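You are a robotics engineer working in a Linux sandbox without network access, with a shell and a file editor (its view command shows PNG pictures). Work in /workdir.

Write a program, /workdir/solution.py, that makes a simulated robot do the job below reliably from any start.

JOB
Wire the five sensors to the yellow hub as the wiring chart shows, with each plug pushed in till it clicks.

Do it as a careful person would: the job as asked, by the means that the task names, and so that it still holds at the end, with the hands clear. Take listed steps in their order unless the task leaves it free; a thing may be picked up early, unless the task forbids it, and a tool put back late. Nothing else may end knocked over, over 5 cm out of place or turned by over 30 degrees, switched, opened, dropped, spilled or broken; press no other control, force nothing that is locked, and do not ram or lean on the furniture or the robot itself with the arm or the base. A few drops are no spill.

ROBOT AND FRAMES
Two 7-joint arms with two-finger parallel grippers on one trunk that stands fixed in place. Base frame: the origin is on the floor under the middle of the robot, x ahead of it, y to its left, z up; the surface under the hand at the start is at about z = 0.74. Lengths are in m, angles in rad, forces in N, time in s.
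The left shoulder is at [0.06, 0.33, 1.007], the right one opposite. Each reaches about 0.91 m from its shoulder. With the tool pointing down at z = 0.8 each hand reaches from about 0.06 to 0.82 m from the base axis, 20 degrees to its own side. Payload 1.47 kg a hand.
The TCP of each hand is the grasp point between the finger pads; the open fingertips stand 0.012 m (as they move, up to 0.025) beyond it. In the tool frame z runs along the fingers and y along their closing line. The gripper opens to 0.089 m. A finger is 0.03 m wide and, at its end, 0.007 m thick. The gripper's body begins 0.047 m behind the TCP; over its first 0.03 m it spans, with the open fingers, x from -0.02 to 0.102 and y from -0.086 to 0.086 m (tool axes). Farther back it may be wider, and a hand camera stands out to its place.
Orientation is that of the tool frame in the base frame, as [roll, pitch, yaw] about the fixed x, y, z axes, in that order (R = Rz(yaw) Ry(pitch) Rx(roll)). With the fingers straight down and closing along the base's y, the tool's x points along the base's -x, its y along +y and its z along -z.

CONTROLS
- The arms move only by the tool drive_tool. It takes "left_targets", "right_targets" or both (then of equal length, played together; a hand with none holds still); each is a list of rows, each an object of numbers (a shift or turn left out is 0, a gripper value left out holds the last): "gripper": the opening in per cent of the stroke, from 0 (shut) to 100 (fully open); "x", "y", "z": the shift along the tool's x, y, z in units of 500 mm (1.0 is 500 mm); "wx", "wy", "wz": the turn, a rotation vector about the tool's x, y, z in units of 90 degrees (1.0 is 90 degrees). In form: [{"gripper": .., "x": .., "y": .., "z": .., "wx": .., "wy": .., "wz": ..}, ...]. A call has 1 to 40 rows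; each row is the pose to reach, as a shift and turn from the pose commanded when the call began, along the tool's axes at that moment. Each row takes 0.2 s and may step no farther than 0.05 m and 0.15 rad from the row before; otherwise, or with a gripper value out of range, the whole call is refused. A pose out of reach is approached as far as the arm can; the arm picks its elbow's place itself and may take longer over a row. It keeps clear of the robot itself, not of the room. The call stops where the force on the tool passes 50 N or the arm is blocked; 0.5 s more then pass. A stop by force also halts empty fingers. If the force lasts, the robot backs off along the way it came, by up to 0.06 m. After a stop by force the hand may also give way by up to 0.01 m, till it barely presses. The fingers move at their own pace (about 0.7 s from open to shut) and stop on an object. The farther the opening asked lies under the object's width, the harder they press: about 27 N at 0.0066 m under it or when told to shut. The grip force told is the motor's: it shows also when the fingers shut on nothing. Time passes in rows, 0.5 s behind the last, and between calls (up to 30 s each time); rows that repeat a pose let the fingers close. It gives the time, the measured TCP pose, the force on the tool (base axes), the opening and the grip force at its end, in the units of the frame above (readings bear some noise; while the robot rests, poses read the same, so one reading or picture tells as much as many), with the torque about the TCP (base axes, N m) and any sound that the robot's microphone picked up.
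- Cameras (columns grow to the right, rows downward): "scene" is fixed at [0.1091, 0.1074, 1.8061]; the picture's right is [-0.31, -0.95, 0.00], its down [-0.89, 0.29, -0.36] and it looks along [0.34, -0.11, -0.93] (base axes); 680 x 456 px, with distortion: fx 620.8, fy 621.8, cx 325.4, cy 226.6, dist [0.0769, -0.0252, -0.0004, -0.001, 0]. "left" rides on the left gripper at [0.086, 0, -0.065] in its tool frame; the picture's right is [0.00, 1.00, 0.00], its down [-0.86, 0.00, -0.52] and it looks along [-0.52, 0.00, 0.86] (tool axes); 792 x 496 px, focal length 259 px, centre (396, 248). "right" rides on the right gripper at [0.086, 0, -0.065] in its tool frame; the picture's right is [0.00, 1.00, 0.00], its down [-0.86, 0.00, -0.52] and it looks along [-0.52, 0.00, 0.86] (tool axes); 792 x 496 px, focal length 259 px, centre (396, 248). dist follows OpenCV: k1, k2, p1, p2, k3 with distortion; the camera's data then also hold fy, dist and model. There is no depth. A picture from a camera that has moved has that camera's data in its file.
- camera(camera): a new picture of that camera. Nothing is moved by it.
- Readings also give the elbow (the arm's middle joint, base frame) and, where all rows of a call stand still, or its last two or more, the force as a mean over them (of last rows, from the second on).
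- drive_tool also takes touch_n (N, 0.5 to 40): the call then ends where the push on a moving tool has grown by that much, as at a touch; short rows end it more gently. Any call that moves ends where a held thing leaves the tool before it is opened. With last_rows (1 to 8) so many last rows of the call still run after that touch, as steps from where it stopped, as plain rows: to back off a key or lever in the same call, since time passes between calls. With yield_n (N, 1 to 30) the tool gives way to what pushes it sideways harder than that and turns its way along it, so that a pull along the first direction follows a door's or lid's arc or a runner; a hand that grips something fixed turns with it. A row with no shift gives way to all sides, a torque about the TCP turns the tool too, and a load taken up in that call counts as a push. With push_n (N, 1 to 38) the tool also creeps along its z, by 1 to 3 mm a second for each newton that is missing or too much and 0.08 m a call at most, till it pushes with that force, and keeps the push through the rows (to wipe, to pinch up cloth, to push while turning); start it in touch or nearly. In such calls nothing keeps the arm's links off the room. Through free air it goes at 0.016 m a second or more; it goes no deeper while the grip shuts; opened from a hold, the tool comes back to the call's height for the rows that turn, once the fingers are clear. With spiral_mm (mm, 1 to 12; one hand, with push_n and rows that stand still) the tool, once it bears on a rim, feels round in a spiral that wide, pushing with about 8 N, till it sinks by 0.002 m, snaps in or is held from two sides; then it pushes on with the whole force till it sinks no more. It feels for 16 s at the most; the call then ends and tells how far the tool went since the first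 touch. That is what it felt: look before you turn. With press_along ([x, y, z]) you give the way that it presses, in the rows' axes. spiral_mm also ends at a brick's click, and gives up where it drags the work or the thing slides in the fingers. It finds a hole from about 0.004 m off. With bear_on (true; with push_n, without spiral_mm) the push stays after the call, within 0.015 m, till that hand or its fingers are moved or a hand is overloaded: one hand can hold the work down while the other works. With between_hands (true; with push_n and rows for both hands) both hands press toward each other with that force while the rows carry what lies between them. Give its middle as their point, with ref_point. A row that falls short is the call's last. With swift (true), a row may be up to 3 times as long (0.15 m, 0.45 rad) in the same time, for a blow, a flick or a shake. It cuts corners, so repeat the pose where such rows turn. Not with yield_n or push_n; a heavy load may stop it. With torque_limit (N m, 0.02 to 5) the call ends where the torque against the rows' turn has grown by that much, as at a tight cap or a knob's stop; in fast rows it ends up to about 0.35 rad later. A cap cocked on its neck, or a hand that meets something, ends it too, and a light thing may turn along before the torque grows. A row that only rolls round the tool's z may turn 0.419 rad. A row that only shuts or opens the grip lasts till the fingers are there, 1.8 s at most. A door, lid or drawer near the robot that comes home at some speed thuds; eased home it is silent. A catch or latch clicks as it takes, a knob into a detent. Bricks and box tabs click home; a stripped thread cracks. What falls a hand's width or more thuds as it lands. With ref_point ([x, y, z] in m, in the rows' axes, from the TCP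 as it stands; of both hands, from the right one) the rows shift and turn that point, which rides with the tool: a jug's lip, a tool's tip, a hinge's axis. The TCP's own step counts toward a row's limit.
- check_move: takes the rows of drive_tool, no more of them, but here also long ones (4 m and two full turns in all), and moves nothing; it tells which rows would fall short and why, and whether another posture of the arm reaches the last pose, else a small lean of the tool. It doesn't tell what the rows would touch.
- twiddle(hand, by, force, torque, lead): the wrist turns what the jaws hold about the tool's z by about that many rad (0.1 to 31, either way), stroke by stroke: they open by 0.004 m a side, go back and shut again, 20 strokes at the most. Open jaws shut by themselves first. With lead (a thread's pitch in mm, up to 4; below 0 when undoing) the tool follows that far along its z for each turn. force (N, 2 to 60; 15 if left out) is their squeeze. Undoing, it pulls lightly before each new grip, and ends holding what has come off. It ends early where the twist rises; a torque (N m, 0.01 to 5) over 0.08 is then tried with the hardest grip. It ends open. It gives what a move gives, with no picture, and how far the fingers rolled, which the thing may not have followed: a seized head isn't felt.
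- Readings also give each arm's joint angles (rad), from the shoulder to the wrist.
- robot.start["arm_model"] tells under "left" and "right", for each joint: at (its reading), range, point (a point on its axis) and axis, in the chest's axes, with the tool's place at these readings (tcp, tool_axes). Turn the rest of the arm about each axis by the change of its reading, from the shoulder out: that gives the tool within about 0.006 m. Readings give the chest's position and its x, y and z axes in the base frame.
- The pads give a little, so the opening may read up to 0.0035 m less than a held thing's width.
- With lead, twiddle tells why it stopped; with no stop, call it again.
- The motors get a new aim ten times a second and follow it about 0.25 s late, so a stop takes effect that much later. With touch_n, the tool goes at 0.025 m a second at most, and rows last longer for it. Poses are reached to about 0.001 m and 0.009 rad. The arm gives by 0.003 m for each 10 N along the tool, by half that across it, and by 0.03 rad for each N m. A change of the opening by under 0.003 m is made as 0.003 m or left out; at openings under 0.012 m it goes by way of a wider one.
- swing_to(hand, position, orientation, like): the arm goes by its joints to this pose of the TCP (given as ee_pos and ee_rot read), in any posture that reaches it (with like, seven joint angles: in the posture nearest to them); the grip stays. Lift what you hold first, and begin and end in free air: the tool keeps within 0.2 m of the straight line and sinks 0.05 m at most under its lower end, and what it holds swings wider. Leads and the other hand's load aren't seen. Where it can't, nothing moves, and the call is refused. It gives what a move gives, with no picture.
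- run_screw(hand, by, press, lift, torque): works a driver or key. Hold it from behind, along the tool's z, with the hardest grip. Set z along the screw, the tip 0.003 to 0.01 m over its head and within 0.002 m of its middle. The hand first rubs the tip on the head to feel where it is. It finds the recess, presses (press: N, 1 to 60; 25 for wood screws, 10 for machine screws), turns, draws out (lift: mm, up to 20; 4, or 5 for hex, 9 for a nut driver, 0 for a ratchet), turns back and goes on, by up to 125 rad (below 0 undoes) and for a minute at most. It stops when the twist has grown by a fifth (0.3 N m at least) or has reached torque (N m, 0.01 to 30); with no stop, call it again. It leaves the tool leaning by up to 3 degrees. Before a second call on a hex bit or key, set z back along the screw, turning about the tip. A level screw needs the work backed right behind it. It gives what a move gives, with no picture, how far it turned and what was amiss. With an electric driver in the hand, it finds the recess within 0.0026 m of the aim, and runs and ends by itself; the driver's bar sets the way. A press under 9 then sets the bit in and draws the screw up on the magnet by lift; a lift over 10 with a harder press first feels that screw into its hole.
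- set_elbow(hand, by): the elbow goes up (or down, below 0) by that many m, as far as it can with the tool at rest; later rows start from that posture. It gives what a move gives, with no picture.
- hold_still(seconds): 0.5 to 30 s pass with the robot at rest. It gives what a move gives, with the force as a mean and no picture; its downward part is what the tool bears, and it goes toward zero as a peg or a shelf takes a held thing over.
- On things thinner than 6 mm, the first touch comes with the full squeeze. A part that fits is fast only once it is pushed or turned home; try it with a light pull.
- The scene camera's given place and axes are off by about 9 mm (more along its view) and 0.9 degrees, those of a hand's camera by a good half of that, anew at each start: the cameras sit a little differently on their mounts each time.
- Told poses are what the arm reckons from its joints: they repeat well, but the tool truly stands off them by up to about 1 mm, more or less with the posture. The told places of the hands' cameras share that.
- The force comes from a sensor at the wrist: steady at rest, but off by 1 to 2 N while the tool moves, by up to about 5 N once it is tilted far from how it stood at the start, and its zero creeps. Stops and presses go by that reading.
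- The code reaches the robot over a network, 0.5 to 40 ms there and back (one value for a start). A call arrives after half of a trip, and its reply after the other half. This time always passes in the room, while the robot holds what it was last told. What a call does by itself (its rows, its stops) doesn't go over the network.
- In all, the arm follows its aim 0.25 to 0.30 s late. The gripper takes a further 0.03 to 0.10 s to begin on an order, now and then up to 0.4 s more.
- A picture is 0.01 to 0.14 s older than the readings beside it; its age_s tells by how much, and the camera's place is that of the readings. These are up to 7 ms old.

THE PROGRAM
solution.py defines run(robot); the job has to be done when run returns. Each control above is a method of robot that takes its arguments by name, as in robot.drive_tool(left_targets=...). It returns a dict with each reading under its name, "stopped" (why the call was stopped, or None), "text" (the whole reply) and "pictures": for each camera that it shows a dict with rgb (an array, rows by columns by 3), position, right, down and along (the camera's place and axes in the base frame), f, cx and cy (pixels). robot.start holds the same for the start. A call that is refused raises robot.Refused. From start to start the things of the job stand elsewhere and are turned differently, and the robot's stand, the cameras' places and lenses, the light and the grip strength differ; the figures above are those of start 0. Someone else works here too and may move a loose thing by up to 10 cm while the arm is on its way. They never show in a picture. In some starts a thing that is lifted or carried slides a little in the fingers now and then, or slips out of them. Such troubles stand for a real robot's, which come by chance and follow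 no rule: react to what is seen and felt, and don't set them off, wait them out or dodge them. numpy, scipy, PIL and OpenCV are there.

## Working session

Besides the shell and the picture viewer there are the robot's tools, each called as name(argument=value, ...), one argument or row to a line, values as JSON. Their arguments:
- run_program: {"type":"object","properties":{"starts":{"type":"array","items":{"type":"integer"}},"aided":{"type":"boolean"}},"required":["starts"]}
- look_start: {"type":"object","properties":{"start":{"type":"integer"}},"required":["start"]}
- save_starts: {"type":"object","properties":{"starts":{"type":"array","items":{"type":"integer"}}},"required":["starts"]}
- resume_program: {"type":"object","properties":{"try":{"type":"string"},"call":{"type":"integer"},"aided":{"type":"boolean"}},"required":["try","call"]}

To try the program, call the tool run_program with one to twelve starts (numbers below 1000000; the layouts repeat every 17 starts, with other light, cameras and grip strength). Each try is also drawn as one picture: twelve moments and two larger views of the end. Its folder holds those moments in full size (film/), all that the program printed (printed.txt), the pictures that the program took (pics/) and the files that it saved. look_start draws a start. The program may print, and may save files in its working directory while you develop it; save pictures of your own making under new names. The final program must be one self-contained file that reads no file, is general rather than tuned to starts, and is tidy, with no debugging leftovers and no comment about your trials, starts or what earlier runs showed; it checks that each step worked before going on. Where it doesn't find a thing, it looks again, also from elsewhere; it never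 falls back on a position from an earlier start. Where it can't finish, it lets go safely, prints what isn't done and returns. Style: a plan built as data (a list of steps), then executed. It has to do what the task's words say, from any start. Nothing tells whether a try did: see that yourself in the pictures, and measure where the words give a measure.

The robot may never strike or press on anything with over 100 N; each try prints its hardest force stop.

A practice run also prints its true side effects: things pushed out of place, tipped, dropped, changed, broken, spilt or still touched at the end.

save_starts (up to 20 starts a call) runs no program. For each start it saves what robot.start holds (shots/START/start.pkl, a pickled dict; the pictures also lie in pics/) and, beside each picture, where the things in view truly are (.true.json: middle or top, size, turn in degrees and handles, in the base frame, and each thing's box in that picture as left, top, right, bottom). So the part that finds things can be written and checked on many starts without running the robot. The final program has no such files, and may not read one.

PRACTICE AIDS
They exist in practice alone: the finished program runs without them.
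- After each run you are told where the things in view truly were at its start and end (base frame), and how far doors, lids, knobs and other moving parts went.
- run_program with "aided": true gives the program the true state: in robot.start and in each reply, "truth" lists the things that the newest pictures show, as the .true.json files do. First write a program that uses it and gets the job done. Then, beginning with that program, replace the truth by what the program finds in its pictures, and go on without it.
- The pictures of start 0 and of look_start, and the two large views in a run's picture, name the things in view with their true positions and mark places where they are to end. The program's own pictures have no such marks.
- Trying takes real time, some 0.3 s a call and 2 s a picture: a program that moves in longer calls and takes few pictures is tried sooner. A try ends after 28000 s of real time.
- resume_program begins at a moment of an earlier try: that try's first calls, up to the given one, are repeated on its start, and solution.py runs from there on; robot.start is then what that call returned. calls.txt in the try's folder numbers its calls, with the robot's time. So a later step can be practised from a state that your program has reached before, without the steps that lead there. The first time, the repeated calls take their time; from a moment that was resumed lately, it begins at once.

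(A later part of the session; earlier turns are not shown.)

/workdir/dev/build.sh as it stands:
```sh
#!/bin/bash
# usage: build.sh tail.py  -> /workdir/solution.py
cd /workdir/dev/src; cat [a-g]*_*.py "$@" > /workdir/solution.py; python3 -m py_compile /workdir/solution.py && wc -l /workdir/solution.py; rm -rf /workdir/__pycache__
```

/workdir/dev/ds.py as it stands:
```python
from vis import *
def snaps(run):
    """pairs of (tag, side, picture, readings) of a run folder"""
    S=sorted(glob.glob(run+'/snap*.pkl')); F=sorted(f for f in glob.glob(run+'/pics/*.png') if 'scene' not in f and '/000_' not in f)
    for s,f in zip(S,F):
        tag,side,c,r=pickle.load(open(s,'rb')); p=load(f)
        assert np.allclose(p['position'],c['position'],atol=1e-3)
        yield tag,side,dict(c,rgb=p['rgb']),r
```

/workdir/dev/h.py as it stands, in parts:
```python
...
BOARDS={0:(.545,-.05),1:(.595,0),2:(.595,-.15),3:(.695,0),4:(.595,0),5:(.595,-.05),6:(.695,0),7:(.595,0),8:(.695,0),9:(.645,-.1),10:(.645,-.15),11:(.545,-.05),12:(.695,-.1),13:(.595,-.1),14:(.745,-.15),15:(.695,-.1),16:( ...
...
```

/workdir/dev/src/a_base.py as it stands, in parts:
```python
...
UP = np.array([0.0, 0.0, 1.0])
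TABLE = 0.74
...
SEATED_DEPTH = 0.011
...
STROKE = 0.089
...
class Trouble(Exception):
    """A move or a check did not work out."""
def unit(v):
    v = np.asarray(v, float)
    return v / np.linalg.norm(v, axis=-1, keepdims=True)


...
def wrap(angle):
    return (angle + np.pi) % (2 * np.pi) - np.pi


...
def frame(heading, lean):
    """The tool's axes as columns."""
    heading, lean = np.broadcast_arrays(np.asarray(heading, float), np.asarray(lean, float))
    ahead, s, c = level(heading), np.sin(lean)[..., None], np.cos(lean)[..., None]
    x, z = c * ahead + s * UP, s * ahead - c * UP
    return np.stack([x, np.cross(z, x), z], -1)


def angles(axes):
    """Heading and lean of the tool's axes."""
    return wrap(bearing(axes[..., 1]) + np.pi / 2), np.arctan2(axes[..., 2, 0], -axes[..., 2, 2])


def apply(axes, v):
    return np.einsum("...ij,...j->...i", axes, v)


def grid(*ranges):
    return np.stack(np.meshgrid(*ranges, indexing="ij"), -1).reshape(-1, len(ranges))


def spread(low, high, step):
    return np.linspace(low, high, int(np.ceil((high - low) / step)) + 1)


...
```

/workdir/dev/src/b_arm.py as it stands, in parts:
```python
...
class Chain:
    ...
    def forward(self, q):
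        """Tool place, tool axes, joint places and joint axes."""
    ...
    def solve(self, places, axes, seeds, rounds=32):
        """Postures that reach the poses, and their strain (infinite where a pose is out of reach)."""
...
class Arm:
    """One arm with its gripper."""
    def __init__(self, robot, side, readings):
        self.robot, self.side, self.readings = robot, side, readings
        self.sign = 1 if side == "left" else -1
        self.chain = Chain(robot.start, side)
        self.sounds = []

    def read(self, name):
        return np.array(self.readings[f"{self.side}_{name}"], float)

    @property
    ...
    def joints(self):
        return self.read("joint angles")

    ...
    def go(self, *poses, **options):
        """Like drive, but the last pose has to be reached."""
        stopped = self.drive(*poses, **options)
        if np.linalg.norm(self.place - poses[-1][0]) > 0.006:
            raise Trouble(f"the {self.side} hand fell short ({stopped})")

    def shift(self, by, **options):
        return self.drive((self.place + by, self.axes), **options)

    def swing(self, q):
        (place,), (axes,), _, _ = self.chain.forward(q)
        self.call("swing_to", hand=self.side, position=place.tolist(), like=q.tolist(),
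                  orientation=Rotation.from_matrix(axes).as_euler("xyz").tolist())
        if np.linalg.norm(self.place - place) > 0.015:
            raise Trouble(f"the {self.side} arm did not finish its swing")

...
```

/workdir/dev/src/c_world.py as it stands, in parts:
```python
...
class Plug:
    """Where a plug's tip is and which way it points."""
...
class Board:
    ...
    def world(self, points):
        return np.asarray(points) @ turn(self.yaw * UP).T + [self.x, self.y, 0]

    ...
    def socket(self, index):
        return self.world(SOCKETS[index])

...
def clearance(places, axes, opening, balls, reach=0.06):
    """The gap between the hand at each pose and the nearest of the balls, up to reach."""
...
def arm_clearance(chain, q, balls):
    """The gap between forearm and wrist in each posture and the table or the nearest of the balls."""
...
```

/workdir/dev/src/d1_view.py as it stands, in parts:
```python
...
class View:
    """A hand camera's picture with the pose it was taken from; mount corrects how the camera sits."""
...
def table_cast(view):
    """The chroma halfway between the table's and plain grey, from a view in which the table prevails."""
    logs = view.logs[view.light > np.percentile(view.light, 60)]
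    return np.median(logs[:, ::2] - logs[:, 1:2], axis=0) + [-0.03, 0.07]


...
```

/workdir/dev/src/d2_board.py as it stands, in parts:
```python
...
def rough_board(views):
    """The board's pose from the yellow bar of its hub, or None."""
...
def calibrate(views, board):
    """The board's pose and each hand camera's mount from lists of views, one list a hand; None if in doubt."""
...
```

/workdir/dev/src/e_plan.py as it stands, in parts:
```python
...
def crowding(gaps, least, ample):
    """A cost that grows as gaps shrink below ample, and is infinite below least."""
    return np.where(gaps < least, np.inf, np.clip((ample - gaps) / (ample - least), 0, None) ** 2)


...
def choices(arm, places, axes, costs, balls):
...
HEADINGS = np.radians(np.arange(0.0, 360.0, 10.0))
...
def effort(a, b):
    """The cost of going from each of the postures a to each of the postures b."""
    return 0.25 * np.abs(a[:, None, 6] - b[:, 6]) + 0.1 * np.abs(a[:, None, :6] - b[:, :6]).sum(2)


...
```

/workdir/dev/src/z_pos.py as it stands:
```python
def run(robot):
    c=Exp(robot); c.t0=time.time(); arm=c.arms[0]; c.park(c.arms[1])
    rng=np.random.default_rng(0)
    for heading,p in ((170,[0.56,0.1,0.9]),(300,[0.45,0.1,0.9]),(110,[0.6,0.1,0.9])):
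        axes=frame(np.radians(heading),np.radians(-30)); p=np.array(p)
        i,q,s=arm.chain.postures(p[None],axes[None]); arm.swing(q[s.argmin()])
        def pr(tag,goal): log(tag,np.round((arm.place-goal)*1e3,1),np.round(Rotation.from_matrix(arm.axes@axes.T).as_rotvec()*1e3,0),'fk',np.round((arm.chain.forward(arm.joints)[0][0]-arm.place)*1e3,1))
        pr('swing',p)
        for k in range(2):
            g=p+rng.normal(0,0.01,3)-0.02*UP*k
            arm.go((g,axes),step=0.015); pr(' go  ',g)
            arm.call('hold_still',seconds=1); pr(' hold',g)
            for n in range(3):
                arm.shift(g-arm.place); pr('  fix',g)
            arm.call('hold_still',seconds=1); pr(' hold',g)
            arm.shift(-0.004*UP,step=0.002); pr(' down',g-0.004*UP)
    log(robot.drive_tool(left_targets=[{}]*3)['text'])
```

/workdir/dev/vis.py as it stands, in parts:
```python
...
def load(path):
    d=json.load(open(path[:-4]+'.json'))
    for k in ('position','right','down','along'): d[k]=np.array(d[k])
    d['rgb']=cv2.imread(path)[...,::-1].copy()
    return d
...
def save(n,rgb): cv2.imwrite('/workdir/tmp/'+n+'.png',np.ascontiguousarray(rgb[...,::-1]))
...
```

View /workdir/tmp/a.png

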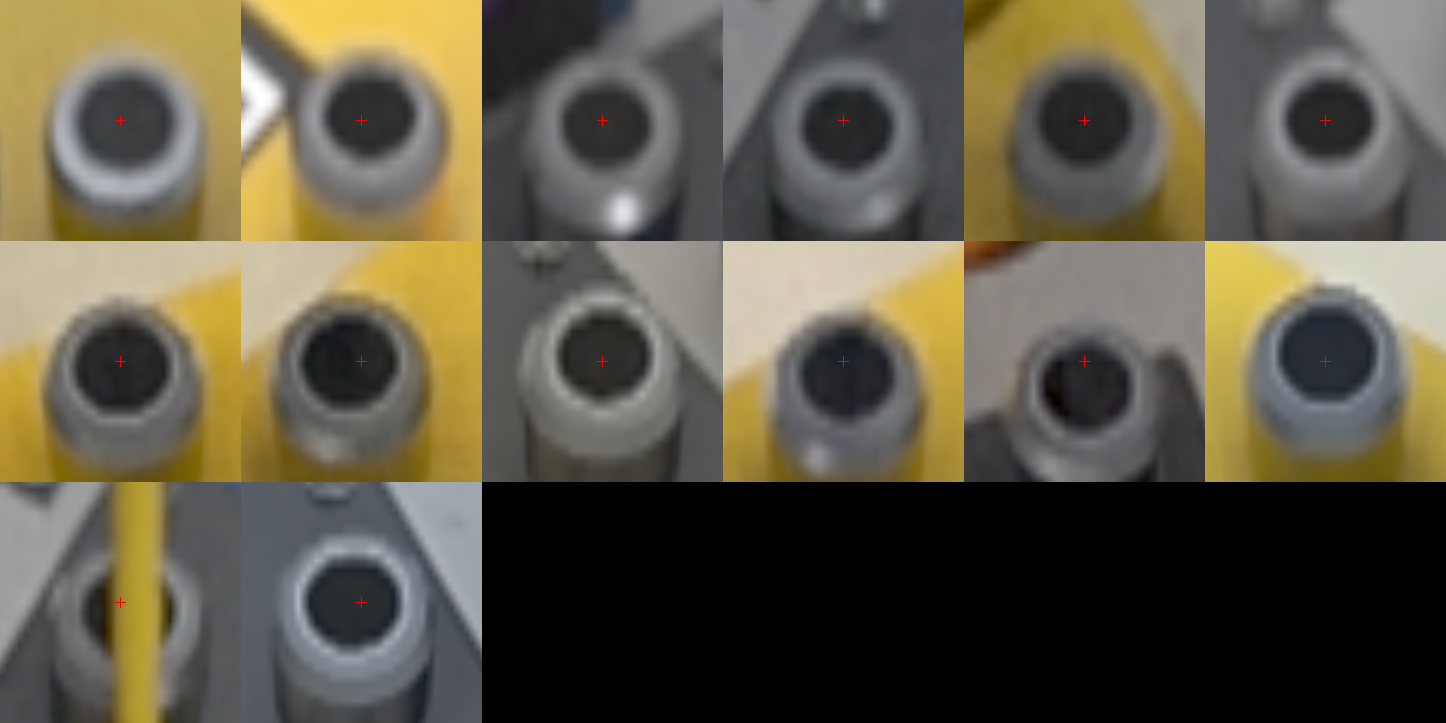

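```bash
cd /workdir/dev; cat > t_p.py <<'E'
from h import *
R={int(p.split('start')[1]):p for p in glob.glob('../runs/00[89]_start*')}
ims=[vis.load(sorted(glob.glob(R[i]+'/pics/*.png'))[6])['rgb'][:330] for i in (0,3,10,14)]
vis.save('a',vis.grid(ims,2))
E
python3 t_p.py; ls ../runs/009_start0
```

```text
calls.txt
film
film.png
log.txt
pics
printed.txt
snap001_left.pkl
snap002_right.pkl
snap003_scene.pkl
snap004_left.pkl
snap005_left.pkl
snap006_left.pkl
snap007_left.pkl
snap008_right.pkl
snap009_right.pkl
snap010_right.pkl
snap011_right.pkl
solution.py
```

View /workdir/tmp/a.png

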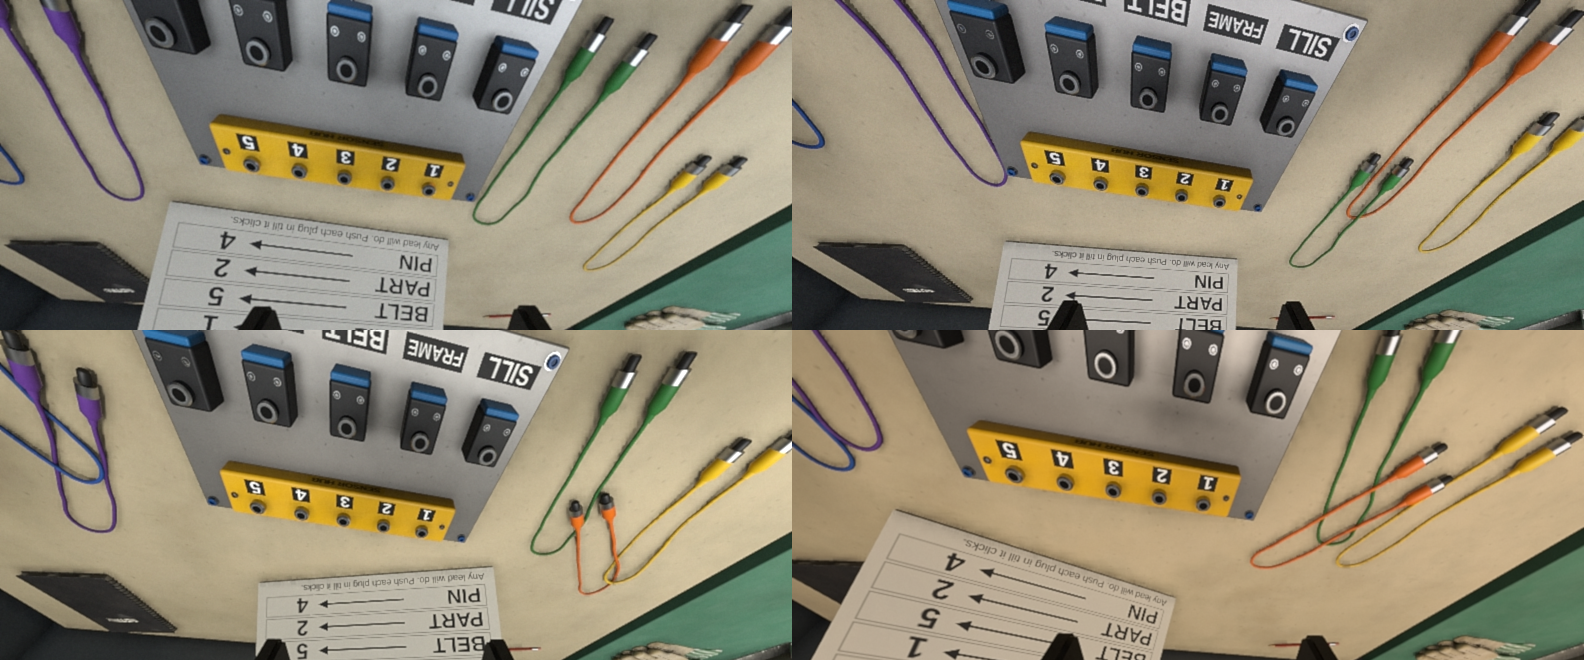

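```bash
cd /workdir/runs; ls -d 011_*; for s in 0 2 10 13; do echo "== $s"; cut -c1-150 011_start$s/log.txt | sed -n 5,44p; done
```

```text
011_start0
011_start10
011_start12
011_start13
011_start15
011_start2
011_start6
011_start7
== 0
t=16.4 wall=24 gripped purple [([0.444, -0.285, 0.747], 167, 90), ([0.434, -0.329, 0.748], 167, 90)]
   held [ 8.366 -0.652 49.192] [0.503 0.002 0.864] usual [ 6.629  0.    49.763]
mode A heading 330.0 socket [ 0.544 -0.15   0.783]
offset (0, 0) t 25.1
  over     tip [ 1.  -0.7  3.2] true [ 3. -1.  3.] tilt 1 lean -30.0 F [0. 0. 0.] M [0. 0. 0.] gf 27.0  
  touch    tip [ 0.7 -0.4  0.1] true [ 3. -1. -1.] tilt 1 lean -30.0 F [-0.1 -0.1  0.7] M [ 0.01 -0.04  0.  ] gf 26.9  stopped in row 4 (right hand): 
  F7       tip [ 0.7 -0.3  0.1] true [ 2.  0. -1.] tilt 1 lean -30.1 F [-0.  -2.3  6.1] M [-0.07  0.09  0.02] gf 26.9  
  F12      tip [ 0.6 -0.3  0.1] true [ 2.  0. -1.] tilt 1 lean -30.0 F [ 0.4 -2.8  9.6] M [-0.07  0.11  0.02] gf 27.3  
  F16      tip [ 0.2  0.1 -0. ] true [ 2.  0. -1.] tilt 2 lean -30.0 F [-0.  -3.7 14.5] M [-0.19  0.18  0.09] gf 27.4  
  F20      tip [-1.8  0.8 -0.7] true [ 1.  0. -1.] tilt 5 lean -30.2 F [-1.3 -5.1 17.8] M [-0.21  0.27  0.09] gf 27.0  
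  F24      tip [-1.7  0.8 -1.5] true [ 1.  0. -1.] tilt 5 lean -30.5 F [-4.  -5.3 22.2] M [-0.21  0.42  0.07] gf 27.1  
  RESULT False
  out      tip [ 1.5 -1.1 12.4] true [ 3. -2. 13.] tilt 5 lean -29.9 F [-0.2 -0.2  0.4] M [ 0.05 -0.08 -0.02] gf 26.7  
offset (1, 0) t 34.2
  over     tip [0.9 0.5 3.1] true [3. 1. 4.] tilt 5 lean -29.9 F [0. 0. 0.] M [0. 0. 0.] gf 27.6  
  touch    tip [ 0.9  0.4 -0.9] true [3. 1. 0.] tilt 5 lean -29.9 F [-0.   0.2  0.6] M [-0.02  0.03  0.01] gf 26.7  stopped in row 5 (right hand): the
  F7       tip [ 0.9  0.5 -0.9] true [ 3.  1. -1.] tilt 5 lean -30.1 F [-1.2  0.1  5.9] M [-0.03  0.15  0.02] gf 26.8  
  F12      tip [ 1.   0.4 -0.9] true [ 3. -0. -1.] tilt 5 lean -30.2 F [-2.2 -0.8  9.8] M [-0.08  0.26  0.05] gf 27.0  
  F16      tip [ 1.   0.1 -1.1] true [ 3. -0. -1.] tilt 5 lean -30.2 F [-2.3 -0.9 14.3] M [-0.04  0.33  0.01] gf 26.5  
  F20      tip [ 1.2  0.  -1.2] true [ 3. -0. -1.] tilt 4 lean -30.3 F [-3.  -0.6 19.2] M [-0.07  0.46  0.  ] gf 26.6  
  F24      tip [ 2.2  0.1 -1.4] true [ 3. -0.  0.] tilt 3 lean -30.2 F [-1.3  0.9 21.4] M [-0.02  0.45 -0.04] gf 27.2  
  RESULT False
  out      tip [-0.7  0.4 11.3] true [ 1.  0. 12.] tilt 5 lean -29.9 F [ 0.   0.1 -0.1] M [-0.    0.02  0.  ] gf 27.3  
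offset (-1, 0) t 43.3
  over     tip [-0.2  0.6  3.3] true [2. 1. 4.] tilt 5 lean -29.9 F [0. 0. 0.] M [0. 0. 0.] gf 26.4  
  touch    tip [-0.5  0.5 -1.1] true [ 1.  0. -1.] tilt 5 lean -29.9 F [ 0.2  0.  -0.2] M [0.02 0.07 0.  ] gf 27.1  stopped in row 5 (right hand): the
  F7       tip [-0.5  0.5 -1.1] true [ 1.  0. -1.] tilt 5 lean -29.9 F [-0.3 -0.6  5.3] M [-0.05  0.09  0.03] gf 27.0  
  F12      tip [-0.5  0.6 -1.1] true [ 1.  0. -1.] tilt 5 lean -29.9 F [-0.3 -0.2 10. ] M [-0.04  0.15  0.03] gf 27.2  
  F16      tip [-0.6  0.5 -1.1] true [ 1.  0. -1.] tilt 5 lean -29.8 F [ 0.   0.6 14.4] M [-0.04  0.27  0.02] gf 26.9  
  F20      tip [-2.7  0.3 -1.8] true [-0. -0. -1.] tilt 9 lean -30.2 F [-1.3  0.7 17.4] M [ 0.03  0.31 -0.01] gf 27.0  
  F24      tip [-3.2  0.6 -2.5] true [-0. -0. -1.] tilt 9 lean -30.6 F [-4.7  0.9 23.5] M [ 0.04  0.52 -0.01] gf 26.6  
  RESULT False
  out      tip [ 0.4 -1.  10.3] true [ 3. -1. 12.] tilt 9 lean -30.2 F [-0.3 -0.3 -0.6] M [ 0.03  0.01 -0.02] gf 26.9  
offset (0, 1) t 52.4
  over     tip [-0.  -0.   2.9] true [2. 0. 3.] tilt 10 lean -29.7 F [0. 0. 0.] M [0. 0. 0.] gf 27.1  
  touch    tip [ 0.4  0.8 -0.1] true [ 2.  1. -1.] tilt 10 lean -29.7 F [ 0.3 -0.1  0.8] M [ 0.    0.01 -0.01] gf 26.5  stopped in row 4 (right hand):
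  F7       tip [ 0.4  0.8 -0.1] true [ 2.  1. -1.] tilt 9 lean -29.9 F [-1.  -1.5  6.2] M [-0.05  0.16  0.01] gf 27.4  
  F12      tip [ 0.4  0.9 -0.1] true [ 2.  1. -1.] tilt 9 lean -29.9 F [-1.2 -3.1 10. ] M [-0.15  0.17  0.07] gf 27.0  
  F16      tip [ 0.3  1.3 -0.2] true [ 2.  1. -1.] tilt 9 lean -29.9 F [-0.7 -3.8 15. ] M [-0.18  0.3   0.08] gf 27.1  
  F20      tip [-0.1  1.7 -0.3] true [2. 1. 0.] tilt 9 lean -29.8 F [-0.5 -4.  18.1] M [-0.13  0.31  0.06] gf 26.8  
== 2
t=15.6 wall=23 gripped green [([0.401, 0.131, 0.747], 173, 90), ([0.395, 0.086, 0.748], 173, 90)]
   held [ 7.484  0.032 49.639] [0.499 0.004 0.866] usual [ 6.629  0.    49.763]
mode Y heading 59.99999999999999 socket [ 0.484 -0.014  0.788]
offset (0, 0) t 22.8
  over     tip [-0.1  0.5  3.9] true [1. 0. 3.] tilt 0 lean -30.3 F [0. 0. 0.] M [0. 0. 0.] gf 28.3  
  touch    tip [-0.1  0.2 -2.7] true [ 1.  1. -2.] tilt 2 lean -30.3 F [-0.3 -0.2  0.4] M [-0.01  0.    0.01] gf 27.8  stopped in row 6 (right hand): 
  yield    tip [ 0.   0.4 -7.1] true [ 1.  0. -7.] tilt 3 lean -31.4 F [-1.5  1.  13.6] M [ 0.05  0.29 -0.04] gf 28.2  
  RESULT False
  out      tip [-1.  -0.6 11.4] true [ 0. -0. 11.] tilt 2 lean -31.3 F [-0.1  0.  -0.5] M [0.   0.04 0.  ] gf 27.7  
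offset (1, 0) t 31.5
  over     tip [ 1.6 -0.5  3.4] true [ 2. -0.  3.] tilt 1 lean -29.7 F [0. 0. 0.] M [0. 0. 0.] gf 27.9  
  touch    tip [ 1.  -0.6 -1.2] true [ 2. -1. -1.] tilt 1 lean -29.7 F [-0.2 -0.2  0.4] M [ 0.03  0.03 -0.02] gf 28.1  stopped in row 5 (right hand): 
  yield    tip [ 1.  -0.1 -6.6] true [ 1.  0. -6.] tilt 4 lean -30.8 F [ 0.2  0.7 10.5] M [ 0.07  0.24 -0.04] gf 27.8  
  RESULT False
  out      tip [-0.2  0.4 13.1] true [ 1.  1. 12.] tilt 2 lean -30.9 F [ 0.1 -0.2 -0.2] M [ 0.01  0.03 -0.01] gf 27.5  
offset (-1, 0) t 40.0
  over     tip [-1.  0.  3.] true [-0.  0.  3.] tilt 1 lean -30.1 F [0. 0. 0.] M [0. 0. 0.] gf 27.9  
  touch    tip [-0.4  0.  -3.4] true [-0.  0. -3.] tilt 1 lean -30.1 F [ 0.1 -0.   0.7] M [ 0.02 -0.06 -0.01] gf 27.6  stopped in row 6 (right hand): 
  yield    tip [-0.1  0.2 -7.8] true [ 1.  0. -7.] tilt 2 lean -30.9 F [-0.7  1.  12.9] M [ 0.11  0.21 -0.05] gf 28.0  
  RESULT False
  out      tip [-1.6  0.3 10.9] true [-0.  0. 11.] tilt 1 lean -30.9 F [-0.4 -0.1  0. ] M [ 0.03 -0.07 -0.01] gf 28.0  
offset (0, 1) t 48.7
  over     tip [0.5 0.7 3.5] true [1. 1. 3.] tilt 0 lean -30.1 F [0. 0. 0.] M [0. 0. 0.] gf 27.5  
  touch    tip [-0.7 -0.1 -1.9] true [-0.  0. -2.] tilt 0 lean -30.1 F [-0.5 -0.5  0.4] M [-0.03  0.02  0.02] gf 28.3  stopped in row 6 (right hand): 
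  yield    tip [-0.8  0.3 -6.7] true [ 1.  1. -7.] tilt 1 lean -31.2 F [-1.4 -0.2 11.2] M [-0.05  0.26  0.02] gf 27.6  
  RESULT False
  out      tip [-0.4  0.1 13. ] true [ 1.  0. 12.] tilt 1 lean -31.1 F [-0.2 -0.  -0.4] M [0. 0. 0.] gf 27.9  
offset (0, 0) t 57.5
  over     tip [ 0.5 -0.5  2.9] true [1. 0. 3.] tilt 2 lean -30.0 F [0. 0. 0.] M [0. 0. 0.] gf 27.7  
  touch    tip [ 0.4 -0.6 -1.5] true [ 1.  0. -1.] tilt 2 lean -30.0 F [ 0.2 -0.1  0.9] M [-0.02 -0.03  0.01] gf 27.6  stopped in row 5 (right hand): 
  yield    tip [ 0.2 -0.3 -1.1] true [ 2. -1. -1.] tilt 1 lean -31.6 F [-0.3  0.7 18.5] M [ 0.02  0.23 -0.01] gf 28.0  
  RESULT False
  out      tip [ 0.4 -0.1 13.7] true [ 2. -0. 13.] tilt 1 lean -31.7 F [0.3 0.4 0.1] M [-0.05  0.01  0.03] gf 27.3  
== 10
t=15.4 wall=23 gripped green [([0.456, 0.138, 0.747], 193, 90), ([0.466, 0.094, 0.748], 193, 90)]
   held [ 7.813  0.431 49.694] [0.497 0.002 0.868] usual [ 6.629  0.    49.763]
mode Y heading 160.0 socket [ 0.644 -0.1    0.783]
offset (0, 0) t 21.7
  over     tip [0.9 0.2 2.8] true [ 1. -1.  2.] tilt 1 lean -29.8 F [0. 0. 0.] M [0. 0. 0.] gf 27.7  
  touch    tip [ 0.1  0.5 -0.9] true [ 1.  0. -1.] tilt 2 lean -30.1 F [-0.2  0.9  0.5] M [-0.06  0.03  0.03] gf 27.8  stopped in row 5 (left hand): t
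  yield    tip [-0.1  0.7 -5.2] true [ 1.  0. -6.] tilt 2 lean -30.2 F [ 2.6 -0.1  8.9] M [-0.03  0.08  0.01] gf 28.0  
  RESULT False
  out      tip [ 0.3 -0.7 13.2] true [ 1. -1. 13.] tilt 6 lean -29.6 F [0.1 0.3 0.1] M [-0.03 -0.    0.01] gf 28.0  
offset (1, 0) t 30.1
  over     tip [ 1.  -0.7  3. ] true [ 1. -2.  3.] tilt 6 lean -30.1 F [0. 0. 0.] M [0. 0. 0.] gf 27.8  
  touch    tip [ 0.9 -0.3 -1.2] true [ 1. -1. -1.] tilt 4 lean -30.1 F [0.3 0.  0.3] M [ 0.03  0.03 -0.01] gf 27.9  stopped in row 5 (left hand): the 
  yield    tip [ 0.8  0.1 -5.8] true [ 1. -1. -6.] tilt 4 lean -30.7 F [ 3.2 -1.   9.4] M [-0.05  0.08  0.03] gf 28.2  
  RESULT False
  out      tip [-0.2 -1.  12.9] true [ 1. -1. 12.] tilt 5 lean -30.1 F [-0.1 -0.1 -0.4] M [ 0.02  0.02 -0.01] gf 28.2  
offset (-1, 0) t 38.6
  over     tip [-0.7 -0.1  1.9] true [-1. -0.  3.] tilt 5 lean -30.0 F [0. 0. 0.] M [0. 0. 0.] gf 27.4  
  touch    tip [-1.   0.2 -1.4] true [-1. -0. -1.] tilt 5 lean -30.1 F [-0.   0.4  0.7] M [-0.05  0.02  0.03] gf 27.8  stopped in row 5 (left hand): t
  yield    tip [-1.5  0.4 -1.4] true [-1. -0. -1.] tilt 6 lean -31.2 F [ 2.1 -0.4 12.5] M [-0.05  0.19  0.03] gf 28.1  
  RESULT False
  out      tip [ 0.2 -1.3 12.5] true [ 1. -2. 13.] tilt 8 lean -30.0 F [-0.2  0.3 -0.5] M [-0.03 -0.    0.02] gf 27.6  
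offset (0, 1) t 47.1
  over     tip [0.1 0.3 2.3] true [0. 0. 3.] tilt 8 lean -30.0 F [0. 0. 0.] M [0. 0. 0.] gf 27.3  
  touch    tip [-0.2  0.6 -1.1] true [ 0.  0. -1.] tilt 8 lean -30.0 F [ 0.  -0.3  0.6] M [ 0.03 -0.02 -0.02] gf 28.2  stopped in row 5 (left hand): t
  yield    tip [-0.3  0.8 -0.9] true [ 0.  0. -1.] tilt 9 lean -31.3 F [ 0.6 -0.4 11.1] M [0.01 0.26 0.03] gf 27.5  
  RESULT False
  out      tip [-0.1 -1.6 13. ] true [-0. -2. 13.] tilt 8 lean -30.1 F [-0.4 -0.4 -0.1] M [ 0.05 -0.04 -0.03] gf 27.6  
offset (0, 0) t 55.8
  over     tip [-0.1  0.3  3.1] true [0. 0. 3.] tilt 8 lean -30.1 F [0. 0. 0.] M [0. 0. 0.] gf 28.1  
  touch    tip [-0.2  0.5 -1.3] true [ 0.  0. -1.] tilt 8 lean -30.1 F [-0.   0.1  0.3] M [-0.01  0.03  0.  ] gf 27.8  stopped in row 4 (left hand): t
  yield    tip [-0.4  0.6 -1.3] true [ 0.  0. -1.] tilt 9 lean -31.1 F [ 4.5 -1.5 13.5] M [ 0.02  0.13 -0.02] gf 28.2  
  RESULT False
  out      tip [-0.8  0.1 13.3] true [-1. -0. 14.] tilt 8 lean -30.3 F [ 0.  -0.4 -0.4] M [ 0.05  0.02 -0.03] gf 27.7  
== 13
t=15.1 wall=25 gripped green [([0.513, 0.168, 0.748], 197, 89), ([0.525, 0.127, 0.748], 199, 90)]
   held [ 6.693 -0.272 49.997] [0.485 0.003 0.875] usual [ 6.629  0.    49.763]
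mode A heading 160.0 socket [ 0.594 -0.05   0.783]
offset (0, 0) t 21.6
  over     tip [-0.5 -0.1  2.4] true [-1. -0.  3.] tilt 1 lean -30.0 F [0. 0. 0.] M [0. 0. 0.] gf 28.4  
  touch    tip [-0.6 -0.3 -3.1] true [-1. -0. -3.] tilt 2 lean -30.0 F [-0.4 -0.   0.3] M [ 0.02  0.02 -0.01] gf 28.5  stopped in row 6 (left hand): t
  F7       tip [-0.7 -0.2 -3.4] true [-1. -0. -3.] tilt 1 lean -30.3 F [ 0.4 -1.3  3.6] M [-0.02  0.02  0.01] gf 27.8  
  F12      tip [-0.4 -0.3 -4.3] true [ 0.  0. -4.] tilt 1 lean -30.6 F [-0.8 -1.7  5.9] M [-0.03  0.11  0.01] gf 27.7  
  F16      tip [-0.4  0.  -6.4] true [ 0.  0. -6.] tilt 1 lean -30.9 F [-2.6 -1.8  7.2] M [-0.09  0.16  0.04] gf 28.1  
  F20      tip [-0.6  0.3 -7.7] true [ 0.  0. -7.] tilt 0 lean -31.5 F [-2.1 -3.  12.8] M [-0.11  0.27  0.03] gf 27.9  
  F24      tip [  1.6   0.5 -12.2] true [  1.   0. -11.] tilt 4 lean -31.6 F [-2.7 -2.5 13.4] M [-0.08  0.28  0.04] gf 27.8 snap 
  RESULT True
  out      tip [-2.   0.8  9.1] true [-1.  1. 10.] tilt 5 lean -30.0 F [-0.3  0.3  0.3] M [-0.03 -0.05  0.02] gf 27.9  
offset (1, 0) t 34.2
  over     tip [ 0.4 -0.2  2.9] true [ 1. -1.  3.] tilt 5 lean -30.0 F [0. 0. 0.] M [0. 0. 0.] gf 28.2  
  touch    tip [ 0.5 -0.5 -0.8] true [ 1. -1. -1.] tilt 5 lean -30.0 F [-0.7  0.4  1.1] M [-0.05 -0.05  0.02] gf 27.9  stopped in row 5 (left hand): t
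  F7       tip [ 0.5 -0.4 -0.7] true [ 1. -1. -1.] tilt 5 lean -30.2 F [-0.4 -0.3  3.7] M [-0.06 -0.02  0.02] gf 28.2  
  F12      tip [ 0.2 -0.5 -0.8] true [ 1. -1. -1.] tilt 5 lean -30.5 F [ 0.9 -2.1  8.5] M [-0.12 -0.    0.04] gf 27.8  
  F16      tip [-0.  -0.3 -0.8] true [ 1. -1. -1.] tilt 5 lean -30.9 F [ 0.3 -3.4 11.5] M [-0.17  0.06  0.05] gf 27.6  
  F20      tip [-0.3 -0.1 -0.8] true [ 1. -1. -1.] tilt 5 lean -31.5 F [-2.7 -4.4 14.7] M [-0.22  0.25  0.07] gf 27.9  
  F24      tip [ 0.9  0.1 -0.9] true [ 2. -0. -1.] tilt 3 lean -32.1 F [-4.  -5.6 18.7] M [-0.26  0.43  0.09] gf 28.3  
  RESULT False
  out      tip [-0.6 -0.3 11.4] true [-2. -1. 12.] tilt 1 lean -29.9 F [-0.   0.6  0.1] M [-0.09  0.    0.06] gf 28.0  
offset (-1, 0) t 44.4
  over     tip [-1.4  0.6  2.6] true [-2.  0.  3.] tilt 1 lean -29.9 F [0. 0. 0.] M [0. 0. 0.] gf 27.9  
  touch    tip [-1.5  0.6 -0.6] true [-2.  0.  0.] tilt 1 lean -29.9 F [ 0.  -0.4  0.6] M [ 0.05 -0.   -0.04] gf 27.8  stopped in row 5 (left hand): t
  F7       tip [-1.5  0.7 -0.6] true [-2.  0.  0.] tilt 1 lean -30.2 F [ 1.  -0.2  4.4] M [ 0.06  0.02 -0.03] gf 27.8  
  F12      tip [-1.5  0.4 -1. ] true [-2.  0. -1.] tilt 1 lean -30.6 F [0.7 0.5 7.1] M [ 0.07  0.1  -0.04] gf 27.7  
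  F16      tip [-1.6  0.2 -1.1] true [-2. -1. -1.] tilt 2 lean -31.1 F [ 0.7  1.3 10.9] M [ 0.09  0.22 -0.06] gf 28.3  
  F20      tip [-1.3 -0.  -1. ] true [-2. -1. -1.] tilt 2 lean -31.7 F [-0.5  2.  14.8] M [ 0.12  0.36 -0.1 ] gf 28.1  
  F24      tip [-1.2 -0.1 -1.1] true [-2. -1. -1.] tilt 3 lean -32.0 F [ 1.5  2.3 19.6] M [ 0.05  0.43 -0.06] gf 28.2  
  RESULT False
  out      tip [-0.1  0.3 14.2] true [-1.  1. 15.] tilt 2 lean -29.9 F [ 0.  -0.3  0.2] M [ 0.05 -0.01 -0.04] gf 28.0  
offset (0, 1) t 55.5
  over     tip [0.1 0.2 3.1] true [-1. -0.  3.] tilt 2 lean -29.9 F [0. 0. 0.] M [0. 0. 0.] gf 28.3  
  touch    tip [ 0.3  1.5 -1.2] true [-0.  1. -1.] tilt 0 lean -29.9 F [0.2 0.2 0.1] M [-0.    0.01  0.02] gf 27.8  stopped in row 5 (left hand): the 
  F7       tip [-0.4  0.2 -2.9] true [-1. -0. -2.] tilt 2 lean -29.9 F [ 1.9 -0.6  2.7] M [-0.07 -0.01  0.06] gf 28.0  
  F12      tip [-0.5  0.3 -4.3] true [ 0.  0. -4.] tilt 1 lean -30.4 F [ 1.7 -2.9  5.8] M [-0.12  0.05  0.06] gf 28.1  
  F16      tip [-0.4  0.2 -6.4] true [ 0.  0. -6.] tilt 1 lean -30.6 F [ 2.3 -4.7  8.7] M [-0.19  0.06  0.1 ] gf 27.8  
  F20      tip [-0.9  0.8 -7.4] true [-0.  1. -7.] tilt 2 lean -31.1 F [ 2.2 -7.1 13.1] M [-0.31  0.14  0.15] gf 27.8  
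```

```bash
cd /workdir/runs; ls -d 010_*; ls 010_start0/film; grep -c "pushed snap" 010_*/log.txt; grep TROUBLE 010_*/log.txt
```

```text
010_start0
010_start13
010_start3
00_0s.png
01_19s.png
02_47s.png
03_65s.png
04_86s.png
05_103s.png
06_126s.png
07_150s.png
08_194s.png
09_223s.png
10_270s.png
11_295s.png
010_start0/log.txt:3
010_start13/log.txt:0
010_start3/log.txt:3
010_start0/log.txt:TROUBLE too many shifts
010_start0/log.txt:TROUBLE no way to shift
010_start0/log.txt:TROUBLE no click
010_start0/log.txt:TROUBLE no click
010_start0/log.txt:TROUBLE no click
010_start13/log.txt:TROUBLE no click
010_start13/log.txt:TROUBLE no click
010_start13/log.txt:TROUBLE no way to shift
010_start13/log.txt:TROUBLE the left hand fell short (None)
010_start13/log.txt:TROUBLE no click
010_start3/log.txt:TROUBLE too many shifts
010_start3/log.txt:TROUBLE no click
010_start3/log.txt:TROUBLE no click
010_start3/log.txt:TROUBLE no way to shift
010_start3/log.txt:TROUBLE no way to shift
```

```bash
cd /workdir/dev; cat > t_p.py <<'E'
from h import *
ims=[]
for r in sorted(glob.glob('../runs/010_*')):
    F=sorted(glob.glob(r+'/pics/*scene.png')); ims.append(vis.load(F[-1])['rgb'])
vis.save('a',vis.grid(ims,2))
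E
python3 t_p.py
```

```text
(no output)
```

View /workdir/tmp/a.png

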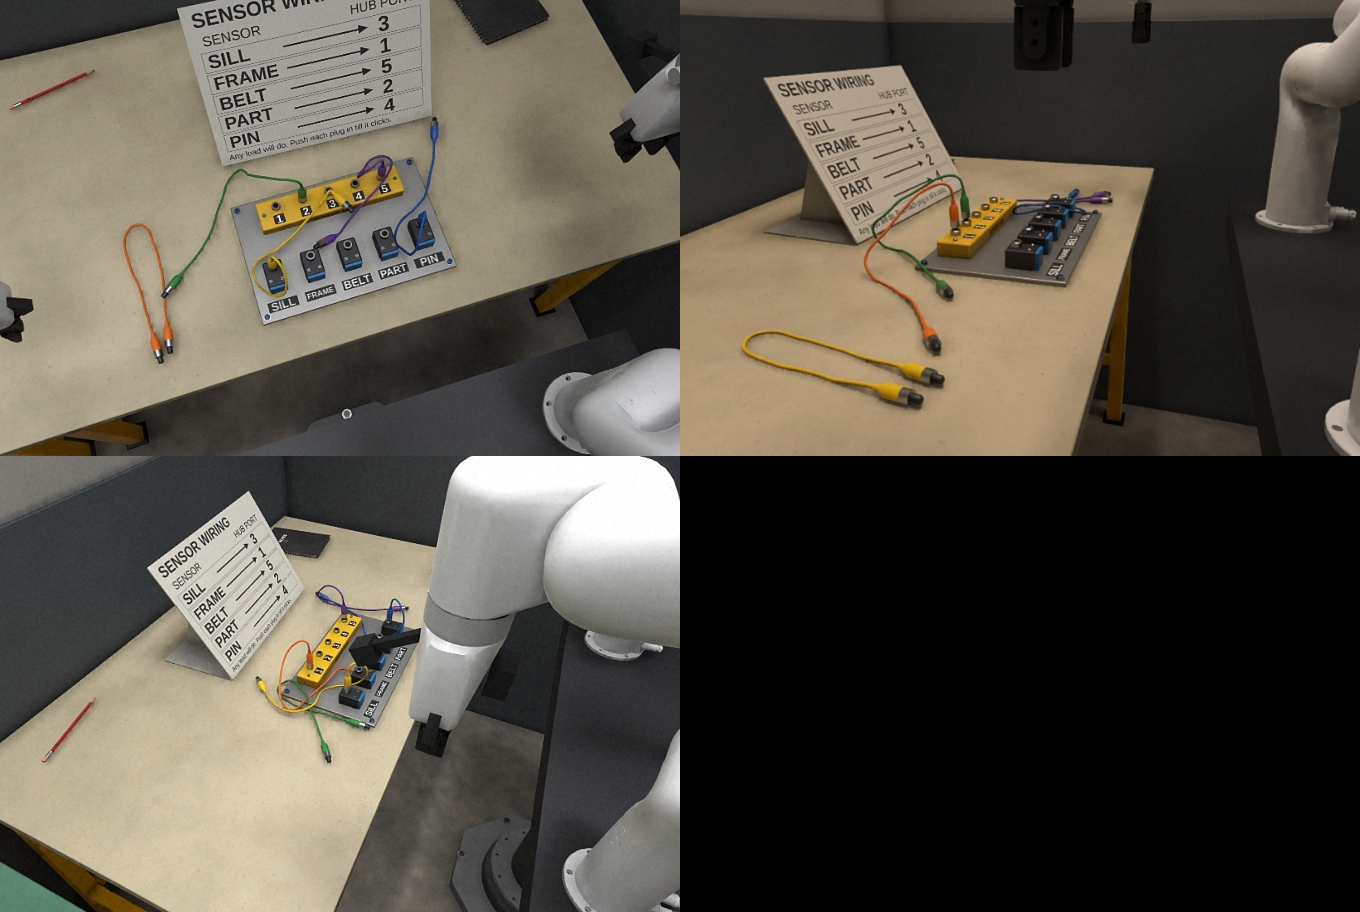

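```bash
cd /workdir/dev/src; mv f_steps.py ../old_f_steps.py; mv z_exp.py z_ins.py z_pos.py ../; 
cat >> e_plan.py <<'E'
CAMERA = np.array([0.086, 0.0, -0.065])
SIGHT = unit([-0.216, 0.0, 0.976])  # through the middle of the rows that the fingers leave free


def viewpoints(arm, target, distance, heading, lean, balls, freedom=0.6):
    """Postures from which the arm's camera sees a target, the cheaper the nearer to the given heading and lean."""
    headings, leans = grid(HEADINGS[::2] + heading, np.radians([0, -10, -20, -30, 10]) + lean).T
    axes = frame(headings, leans)
    places = target - apply(axes, CAMERA + distance * SIGHT)
    costs = (wrap(headings - heading) / freedom) ** 2 + ((leans - lean) / 0.4) ** 2
    near = costs < 4
    costs[near] += crowding(clearance(places[near], axes[near], STROKE, balls), 0.025, 0.05)
    return choices(arm, places, axes, np.where(near, costs, np.inf), balls)


E
cat > f1_cell.py <<'E'
# ---------------------------------------------------------------- moving about

class Cell:
    """The robot with what it knows of the things."""

    def __init__(self, robot):
        self.robot = robot
        self.readings = dict(robot.start)
        self.arms = [Arm(robot, side, self.readings) for side in ("left", "right")]
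        self.board = None
        self.chart = np.zeros((0, 4))
        self.leads = []

    def obstacles(self, but=None):
        plugs = [plug for lead in self.leads for plug in lead.loose if plug is not but]
        plugs += [Plug(self.board.socket(s) - SEATED_DEPTH * UP, -UP) for lead in self.leads for s in lead.sockets]
        fixed = [self.board.balls()] if self.board else []
        return np.vstack(fixed + [self.chart] + [plug.balls() for plug in plugs])

    def canopy(self):
        """The obstacles with the room that cables take up over their sockets."""
        arches = [[*(self.board.socket(s) + 0.07 * UP), 0.04] for lead in self.leads for s in lead.sockets]
        return np.vstack([self.obstacles()] + arches)

    def park(self, arm):
        place = np.array([[0.36, 0.42 * arm.sign, 1.08]])
        self.swing_over(arm, arm.chain.solve(place, frame([0.0], 0.0), arm.chain.REST)[0][0])

    def make_room(self, arm):
        other = self.arms[arm is self.arms[0]]
        if other.place[1] * other.sign < 0.38 or other.place[2] < 1.0:
            self.park(other)

    def travel(self, arm, q):
        self.make_room(arm)
        self.swing_over(arm, q)

    def swing_over(self, arm, q):
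        """Take the empty hand to a posture by the lowest way that is clear: up, across and down."""
        ends, balls, ways = np.array([arm.joints, q]), self.canopy(), []
        places, axes, _, _ = arm.chain.forward(ends)
        for height in (0.87, 0.92, 0.97, 1.02, 1.07, 1.12):
            lifts = np.maximum(height - places[:, 2], 0)
            high, strain = arm.chain.solve(places + lifts[:, None] * UP, axes, ends)
            high[lifts == 0] = ends[lifts == 0]
            if np.isfinite(strain[lifts > 0]).all():
                between = np.linspace(*high, 20)[1:-1]
                path, tools, _, _ = arm.chain.forward(between)
                gap = min(clearance(path, tools, STROKE, balls).min(), path[:, 2].min() - TABLE - 0.06,
                          arm_clearance(arm.chain, between, balls).min())
                ways.append((min(gap, 0.025), -height, lifts, high[1]))
                if gap > 0.025:
                    break
        if not ways:
            raise Trouble(f"the {arm.side} arm has no way to its goal")
        _, _, lifts, above = max(ways, key=lambda way: way[:2])
        if lifts[0] > 0.005:
            arm.shift(lifts[0] * UP)
        arm.swing(above)
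        if lifts[1] > 0.005:
            arm.go((places[1], axes[1]))

    def snap(self, arm):
        picture = self.robot.camera(camera=arm.side)["pictures"][arm.side]
        return View(picture, (arm.place, arm.axes), arm.mount, arm.cast)

    def look(self, arms, target, distance, heading, lean=0.0, freedom=0.6):
        """A picture of a target by whichever of the arms gets there most easily."""
        best, balls = (np.inf,), self.canopy()
        for arm in arms:
            found = viewpoints(arm, target, distance, heading, lean, balls, freedom)
            if len(found):
                costs = found.cost + effort(arm.joints[None], found.q)[0]
                best = min(best, (costs.min(), arm, found.q[costs.argmin()]), key=lambda option: option[0])
        if np.isinf(best[0]):
            raise Trouble(f"no hand can look at {np.round(target, 2)}")
        _, arm, q = best
        self.travel(arm, q)
        return self.snap(arm)


E
python3 - <<'E'
import re
s=open('b_arm.py').read()
s=s.replace("""        self.sounds = []

    def read""","""        self.sounds = []
        self.mount = np.zeros(6)
        self.cast = table_cast(View(robot.start["pictures"][side]))

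    def read""")
open('b_arm.py','w').write(s)
E
cat > z_head.py <<'E'
import time, pickle, traceback
np.set_printoptions(linewidth=220,suppress=True,precision=3)
_log=open('log.txt','w')
def log(*a): _log.write(' '.join(map(str,a))+'\n'); _log.flush()
T0=time.time(); NS=[0]
_snap=Cell.snap
def snap(s,arm):
    import sys
    rep=s.robot.camera(camera=arm.side); NS[0]+=1; f=sys._getframe(1); tag=f.f_code.co_name+'<'+f.f_back.f_code.co_name
    if 'truth' in rep: s.readings['truth']=rep['truth']
    log(f"  pic {NS[0]} t={s.readings['clock']:.0f} wall={time.time()-T0:.0f}",tag,arm.side,arm.place,np.degrees(angles(arm.axes)).round(),'q',np.round(arm.joints,1))
    extra=dict(mount=arm.mount,cast=arm.cast,board=s.board and (s.board.x,s.board.y,s.board.yaw))
    pickle.dump((tag,arm.side,{k:v for k,v in rep['pictures'][arm.side].items() if k!='rgb'},{k:v for k,v in s.readings.items() if k not in('pictures','text','arm_model')}|extra),open(f'snap{NS[0]:03d}.pkl','wb'))
    return View(rep['pictures'][arm.side],(arm.place,arm.axes),arm.mount,arm.cast)
Cell.snap=snap
E
cat > z_sur.py <<'E'
def run(robot):
    c=Cell(robot)
    V=[View(robot.start['pictures'][a.side],neutral=a.cast) for a in c.arms]
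    c.board=rough_board(V); log(c.board)
    c.chart=np.column_stack([c.board.world(grid([0.13,0.2],spread(-0.25,0.25,0.03),spread(0.75,0.9,0.03))),np.zeros(252)])
    c.look(c.arms,c.board.world([0.18,0,0.87]),0.39,np.pi,np.radians(-45))
    views=[]
    for a in c.arms:
        own=[]
        for d,h,l in ((0.25,10,0),(0.26,75,5),(0.17,30,-15)):
            own.append(c.look([a],c.board.world([-0.09,0.02*a.sign,0.76]),d,np.pi+a.sign*np.radians(h),np.radians(l)))
        views.append(own)
    b=rough_board([views[0][0],views[1][0]]); r=calibrate(views,b); log(b,r)
    c.board,mounts=r
    for a,m in zip(c.arms,mounts): a.mount=m
    for a in c.arms[::-1]:
        c.look([a],c.board.world([-0.1,0.38*a.sign,0.74]),0.4,np.pi,0.0)
E
cd ..; ./build.sh z_head.py z_sur.py; cat > t_dry.py <<'E'
from h import *
class R: pass
for i in range(17):
    r=R(); r.start=pickle.load(open(f'../shots/{i}/start.pkl','rb')); c=Cell(r); t=time.time()
    c.board=Board(*BOARDS[i],0.)
    c.chart=np.column_stack([c.board.world(grid([0.13,0.2],spread(-0.25,0.25,0.03),spread(0.75,0.9,0.03))),np.zeros(252)])
    out=[]
    def f(a,*args):
        v=viewpoints(a,*args,c.canopy())
        if not len(v): out.append('--'); return
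        k=v.cost.argmin(); h,l=np.degrees(angles(a.chain.forward(v.q[k])[1][0])); out.append(f'{v.cost[k]:.1f}({h%360:.0f},{l:.0f})')
    for a in c.arms:
        f(a,c.board.world([0.18,0,0.87]),0.39,np.pi,np.radians(-45))
        for d,h,l in ((0.25,10,0),(0.26,75,5),(0.17,30,-15)): f(a,c.board.world([-0.09,0.02*a.sign,0.76]),d,np.pi+a.sign*np.radians(h),np.radians(l))
        f(a,c.board.world([-0.1,0.38*a.sign,0.74]),0.4,np.pi,0.0)
    print(i,*out,f'{time.time()-t:.1f}')
E
python3 t_dry.py
```

```text
853 /workdir/solution.py
0 0.3(180,-45) 0.0(190,0) 0.0(255,5) 0.1(210,-15) 0.4(200,-0) 0.3(180,-45) 0.0(170,0) 0.0(105,5) 0.1(150,-15) 0.4(200,0) 0.2
1 0.3(180,-45) 0.0(190,0) 0.0(255,5) 0.1(210,-15) 0.5(160,0) 0.3(180,-45) 0.0(170,0) 0.0(105,5) 0.1(150,-15) 0.5(200,0) 0.2
2 0.3(180,-45) 0.1(190,-0) 0.1(255,5) 0.1(210,-15) 0.4(200,0) 0.2(180,-45) 0.1(170,-0) 0.0(105,5) 0.1(150,-15) 0.2(180,0) 0.2
3 0.2(180,-45) 0.0(190,-0) 0.0(255,5) 0.0(210,-15) 0.4(160,-0) 0.2(180,-45) 0.0(170,-0) 0.0(105,5) 0.0(150,-15) 0.4(200,-0) 0.2
4 0.3(180,-45) 0.0(190,0) 0.0(255,5) 0.1(210,-15) 0.5(160,0) 0.3(180,-45) 0.0(170,0) 0.0(105,5) 0.1(150,-15) 0.5(200,0) 0.2
5 0.3(180,-45) 0.0(190,0) 0.0(255,5) 0.1(210,-15) 0.6(200,-0) 0.3(180,-45) 0.0(170,0) 0.0(105,5) 0.1(150,-15) 0.4(200,0) 0.2
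6 0.2(180,-45) 0.0(190,-0) 0.0(255,5) 0.0(210,-15) 0.4(160,-0) 0.2(180,-45) 0.0(170,-0) 0.0(105,5) 0.0(150,-15) 0.4(200,-0) 0.2
7 0.3(180,-45) 0.0(190,0) 0.0(255,5) 0.1(210,-15) 0.5(160,0) 0.3(180,-45) 0.0(170,0) 0.0(105,5) 0.1(150,-15) 0.5(200,0) 0.2
8 0.2(180,-45) 0.0(190,-0) 0.0(255,5) 0.0(210,-15) 0.4(160,-0) 0.2(180,-45) 0.0(170,-0) 0.0(105,5) 0.0(150,-15) 0.4(200,-0) 0.2
9 0.2(180,-45) 0.1(190,-0) 0.0(255,5) 0.1(210,-15) 0.5(200,-0) 0.2(180,-45) 0.0(170,-0) 0.0(105,5) 0.0(150,-15) 0.4(200,-0) 0.2
10 0.2(180,-45) 0.1(190,-0) 0.1(255,5) 0.1(210,-15) 0.3(200,0) 0.2(180,-45) 0.2(170,-0) 0.0(105,5) 0.0(150,-15) 0.2(180,0) 0.2
11 0.3(180,-45) 0.0(190,0) 0.0(255,5) 0.1(210,-15) 0.4(200,-0) 0.3(180,-45) 0.0(170,0) 0.0(105,5) 0.1(150,-15) 0.4(200,0) 0.2
12 0.2(180,-45) 0.2(190,-10) 0.0(255,5) 0.1(210,-15) 0.6(200,-10) 0.2(180,-45) 0.1(170,-0) 0.0(105,5) 0.0(150,-15) 0.4(180,0) 0.2
13 0.3(180,-45) 0.1(190,-0) 0.0(255,5) 0.1(210,-15) 0.4(200,0) 0.2(180,-45) 0.0(170,0) 0.0(105,5) 0.1(150,-15) 0.4(200,0) 0.2
14 0.2(180,-45) 0.8(190,-20) 0.6(275,15) 0.6(190,-25) 0.4(200,-0) 0.1(180,-45) 0.3(170,-10) 0.0(105,5) 0.0(150,-15) 0.2(180,-0) 0.2
15 0.2(180,-45) 0.2(190,-10) 0.0(255,5) 0.1(210,-15) 0.6(200,-10) 0.2(180,-45) 0.1(170,-0) 0.0(105,5) 0.0(150,-15) 0.4(180,0) 0.2
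16 0.3(180,-45) 0.1(190,-0) 0.0(255,5) 0.1(210,-15) 0.4(200,0) 0.2(180,-45) 0.0(170,0) 0.0(105,5) 0.1(150,-15) 0.4(200,0) 0.2
```

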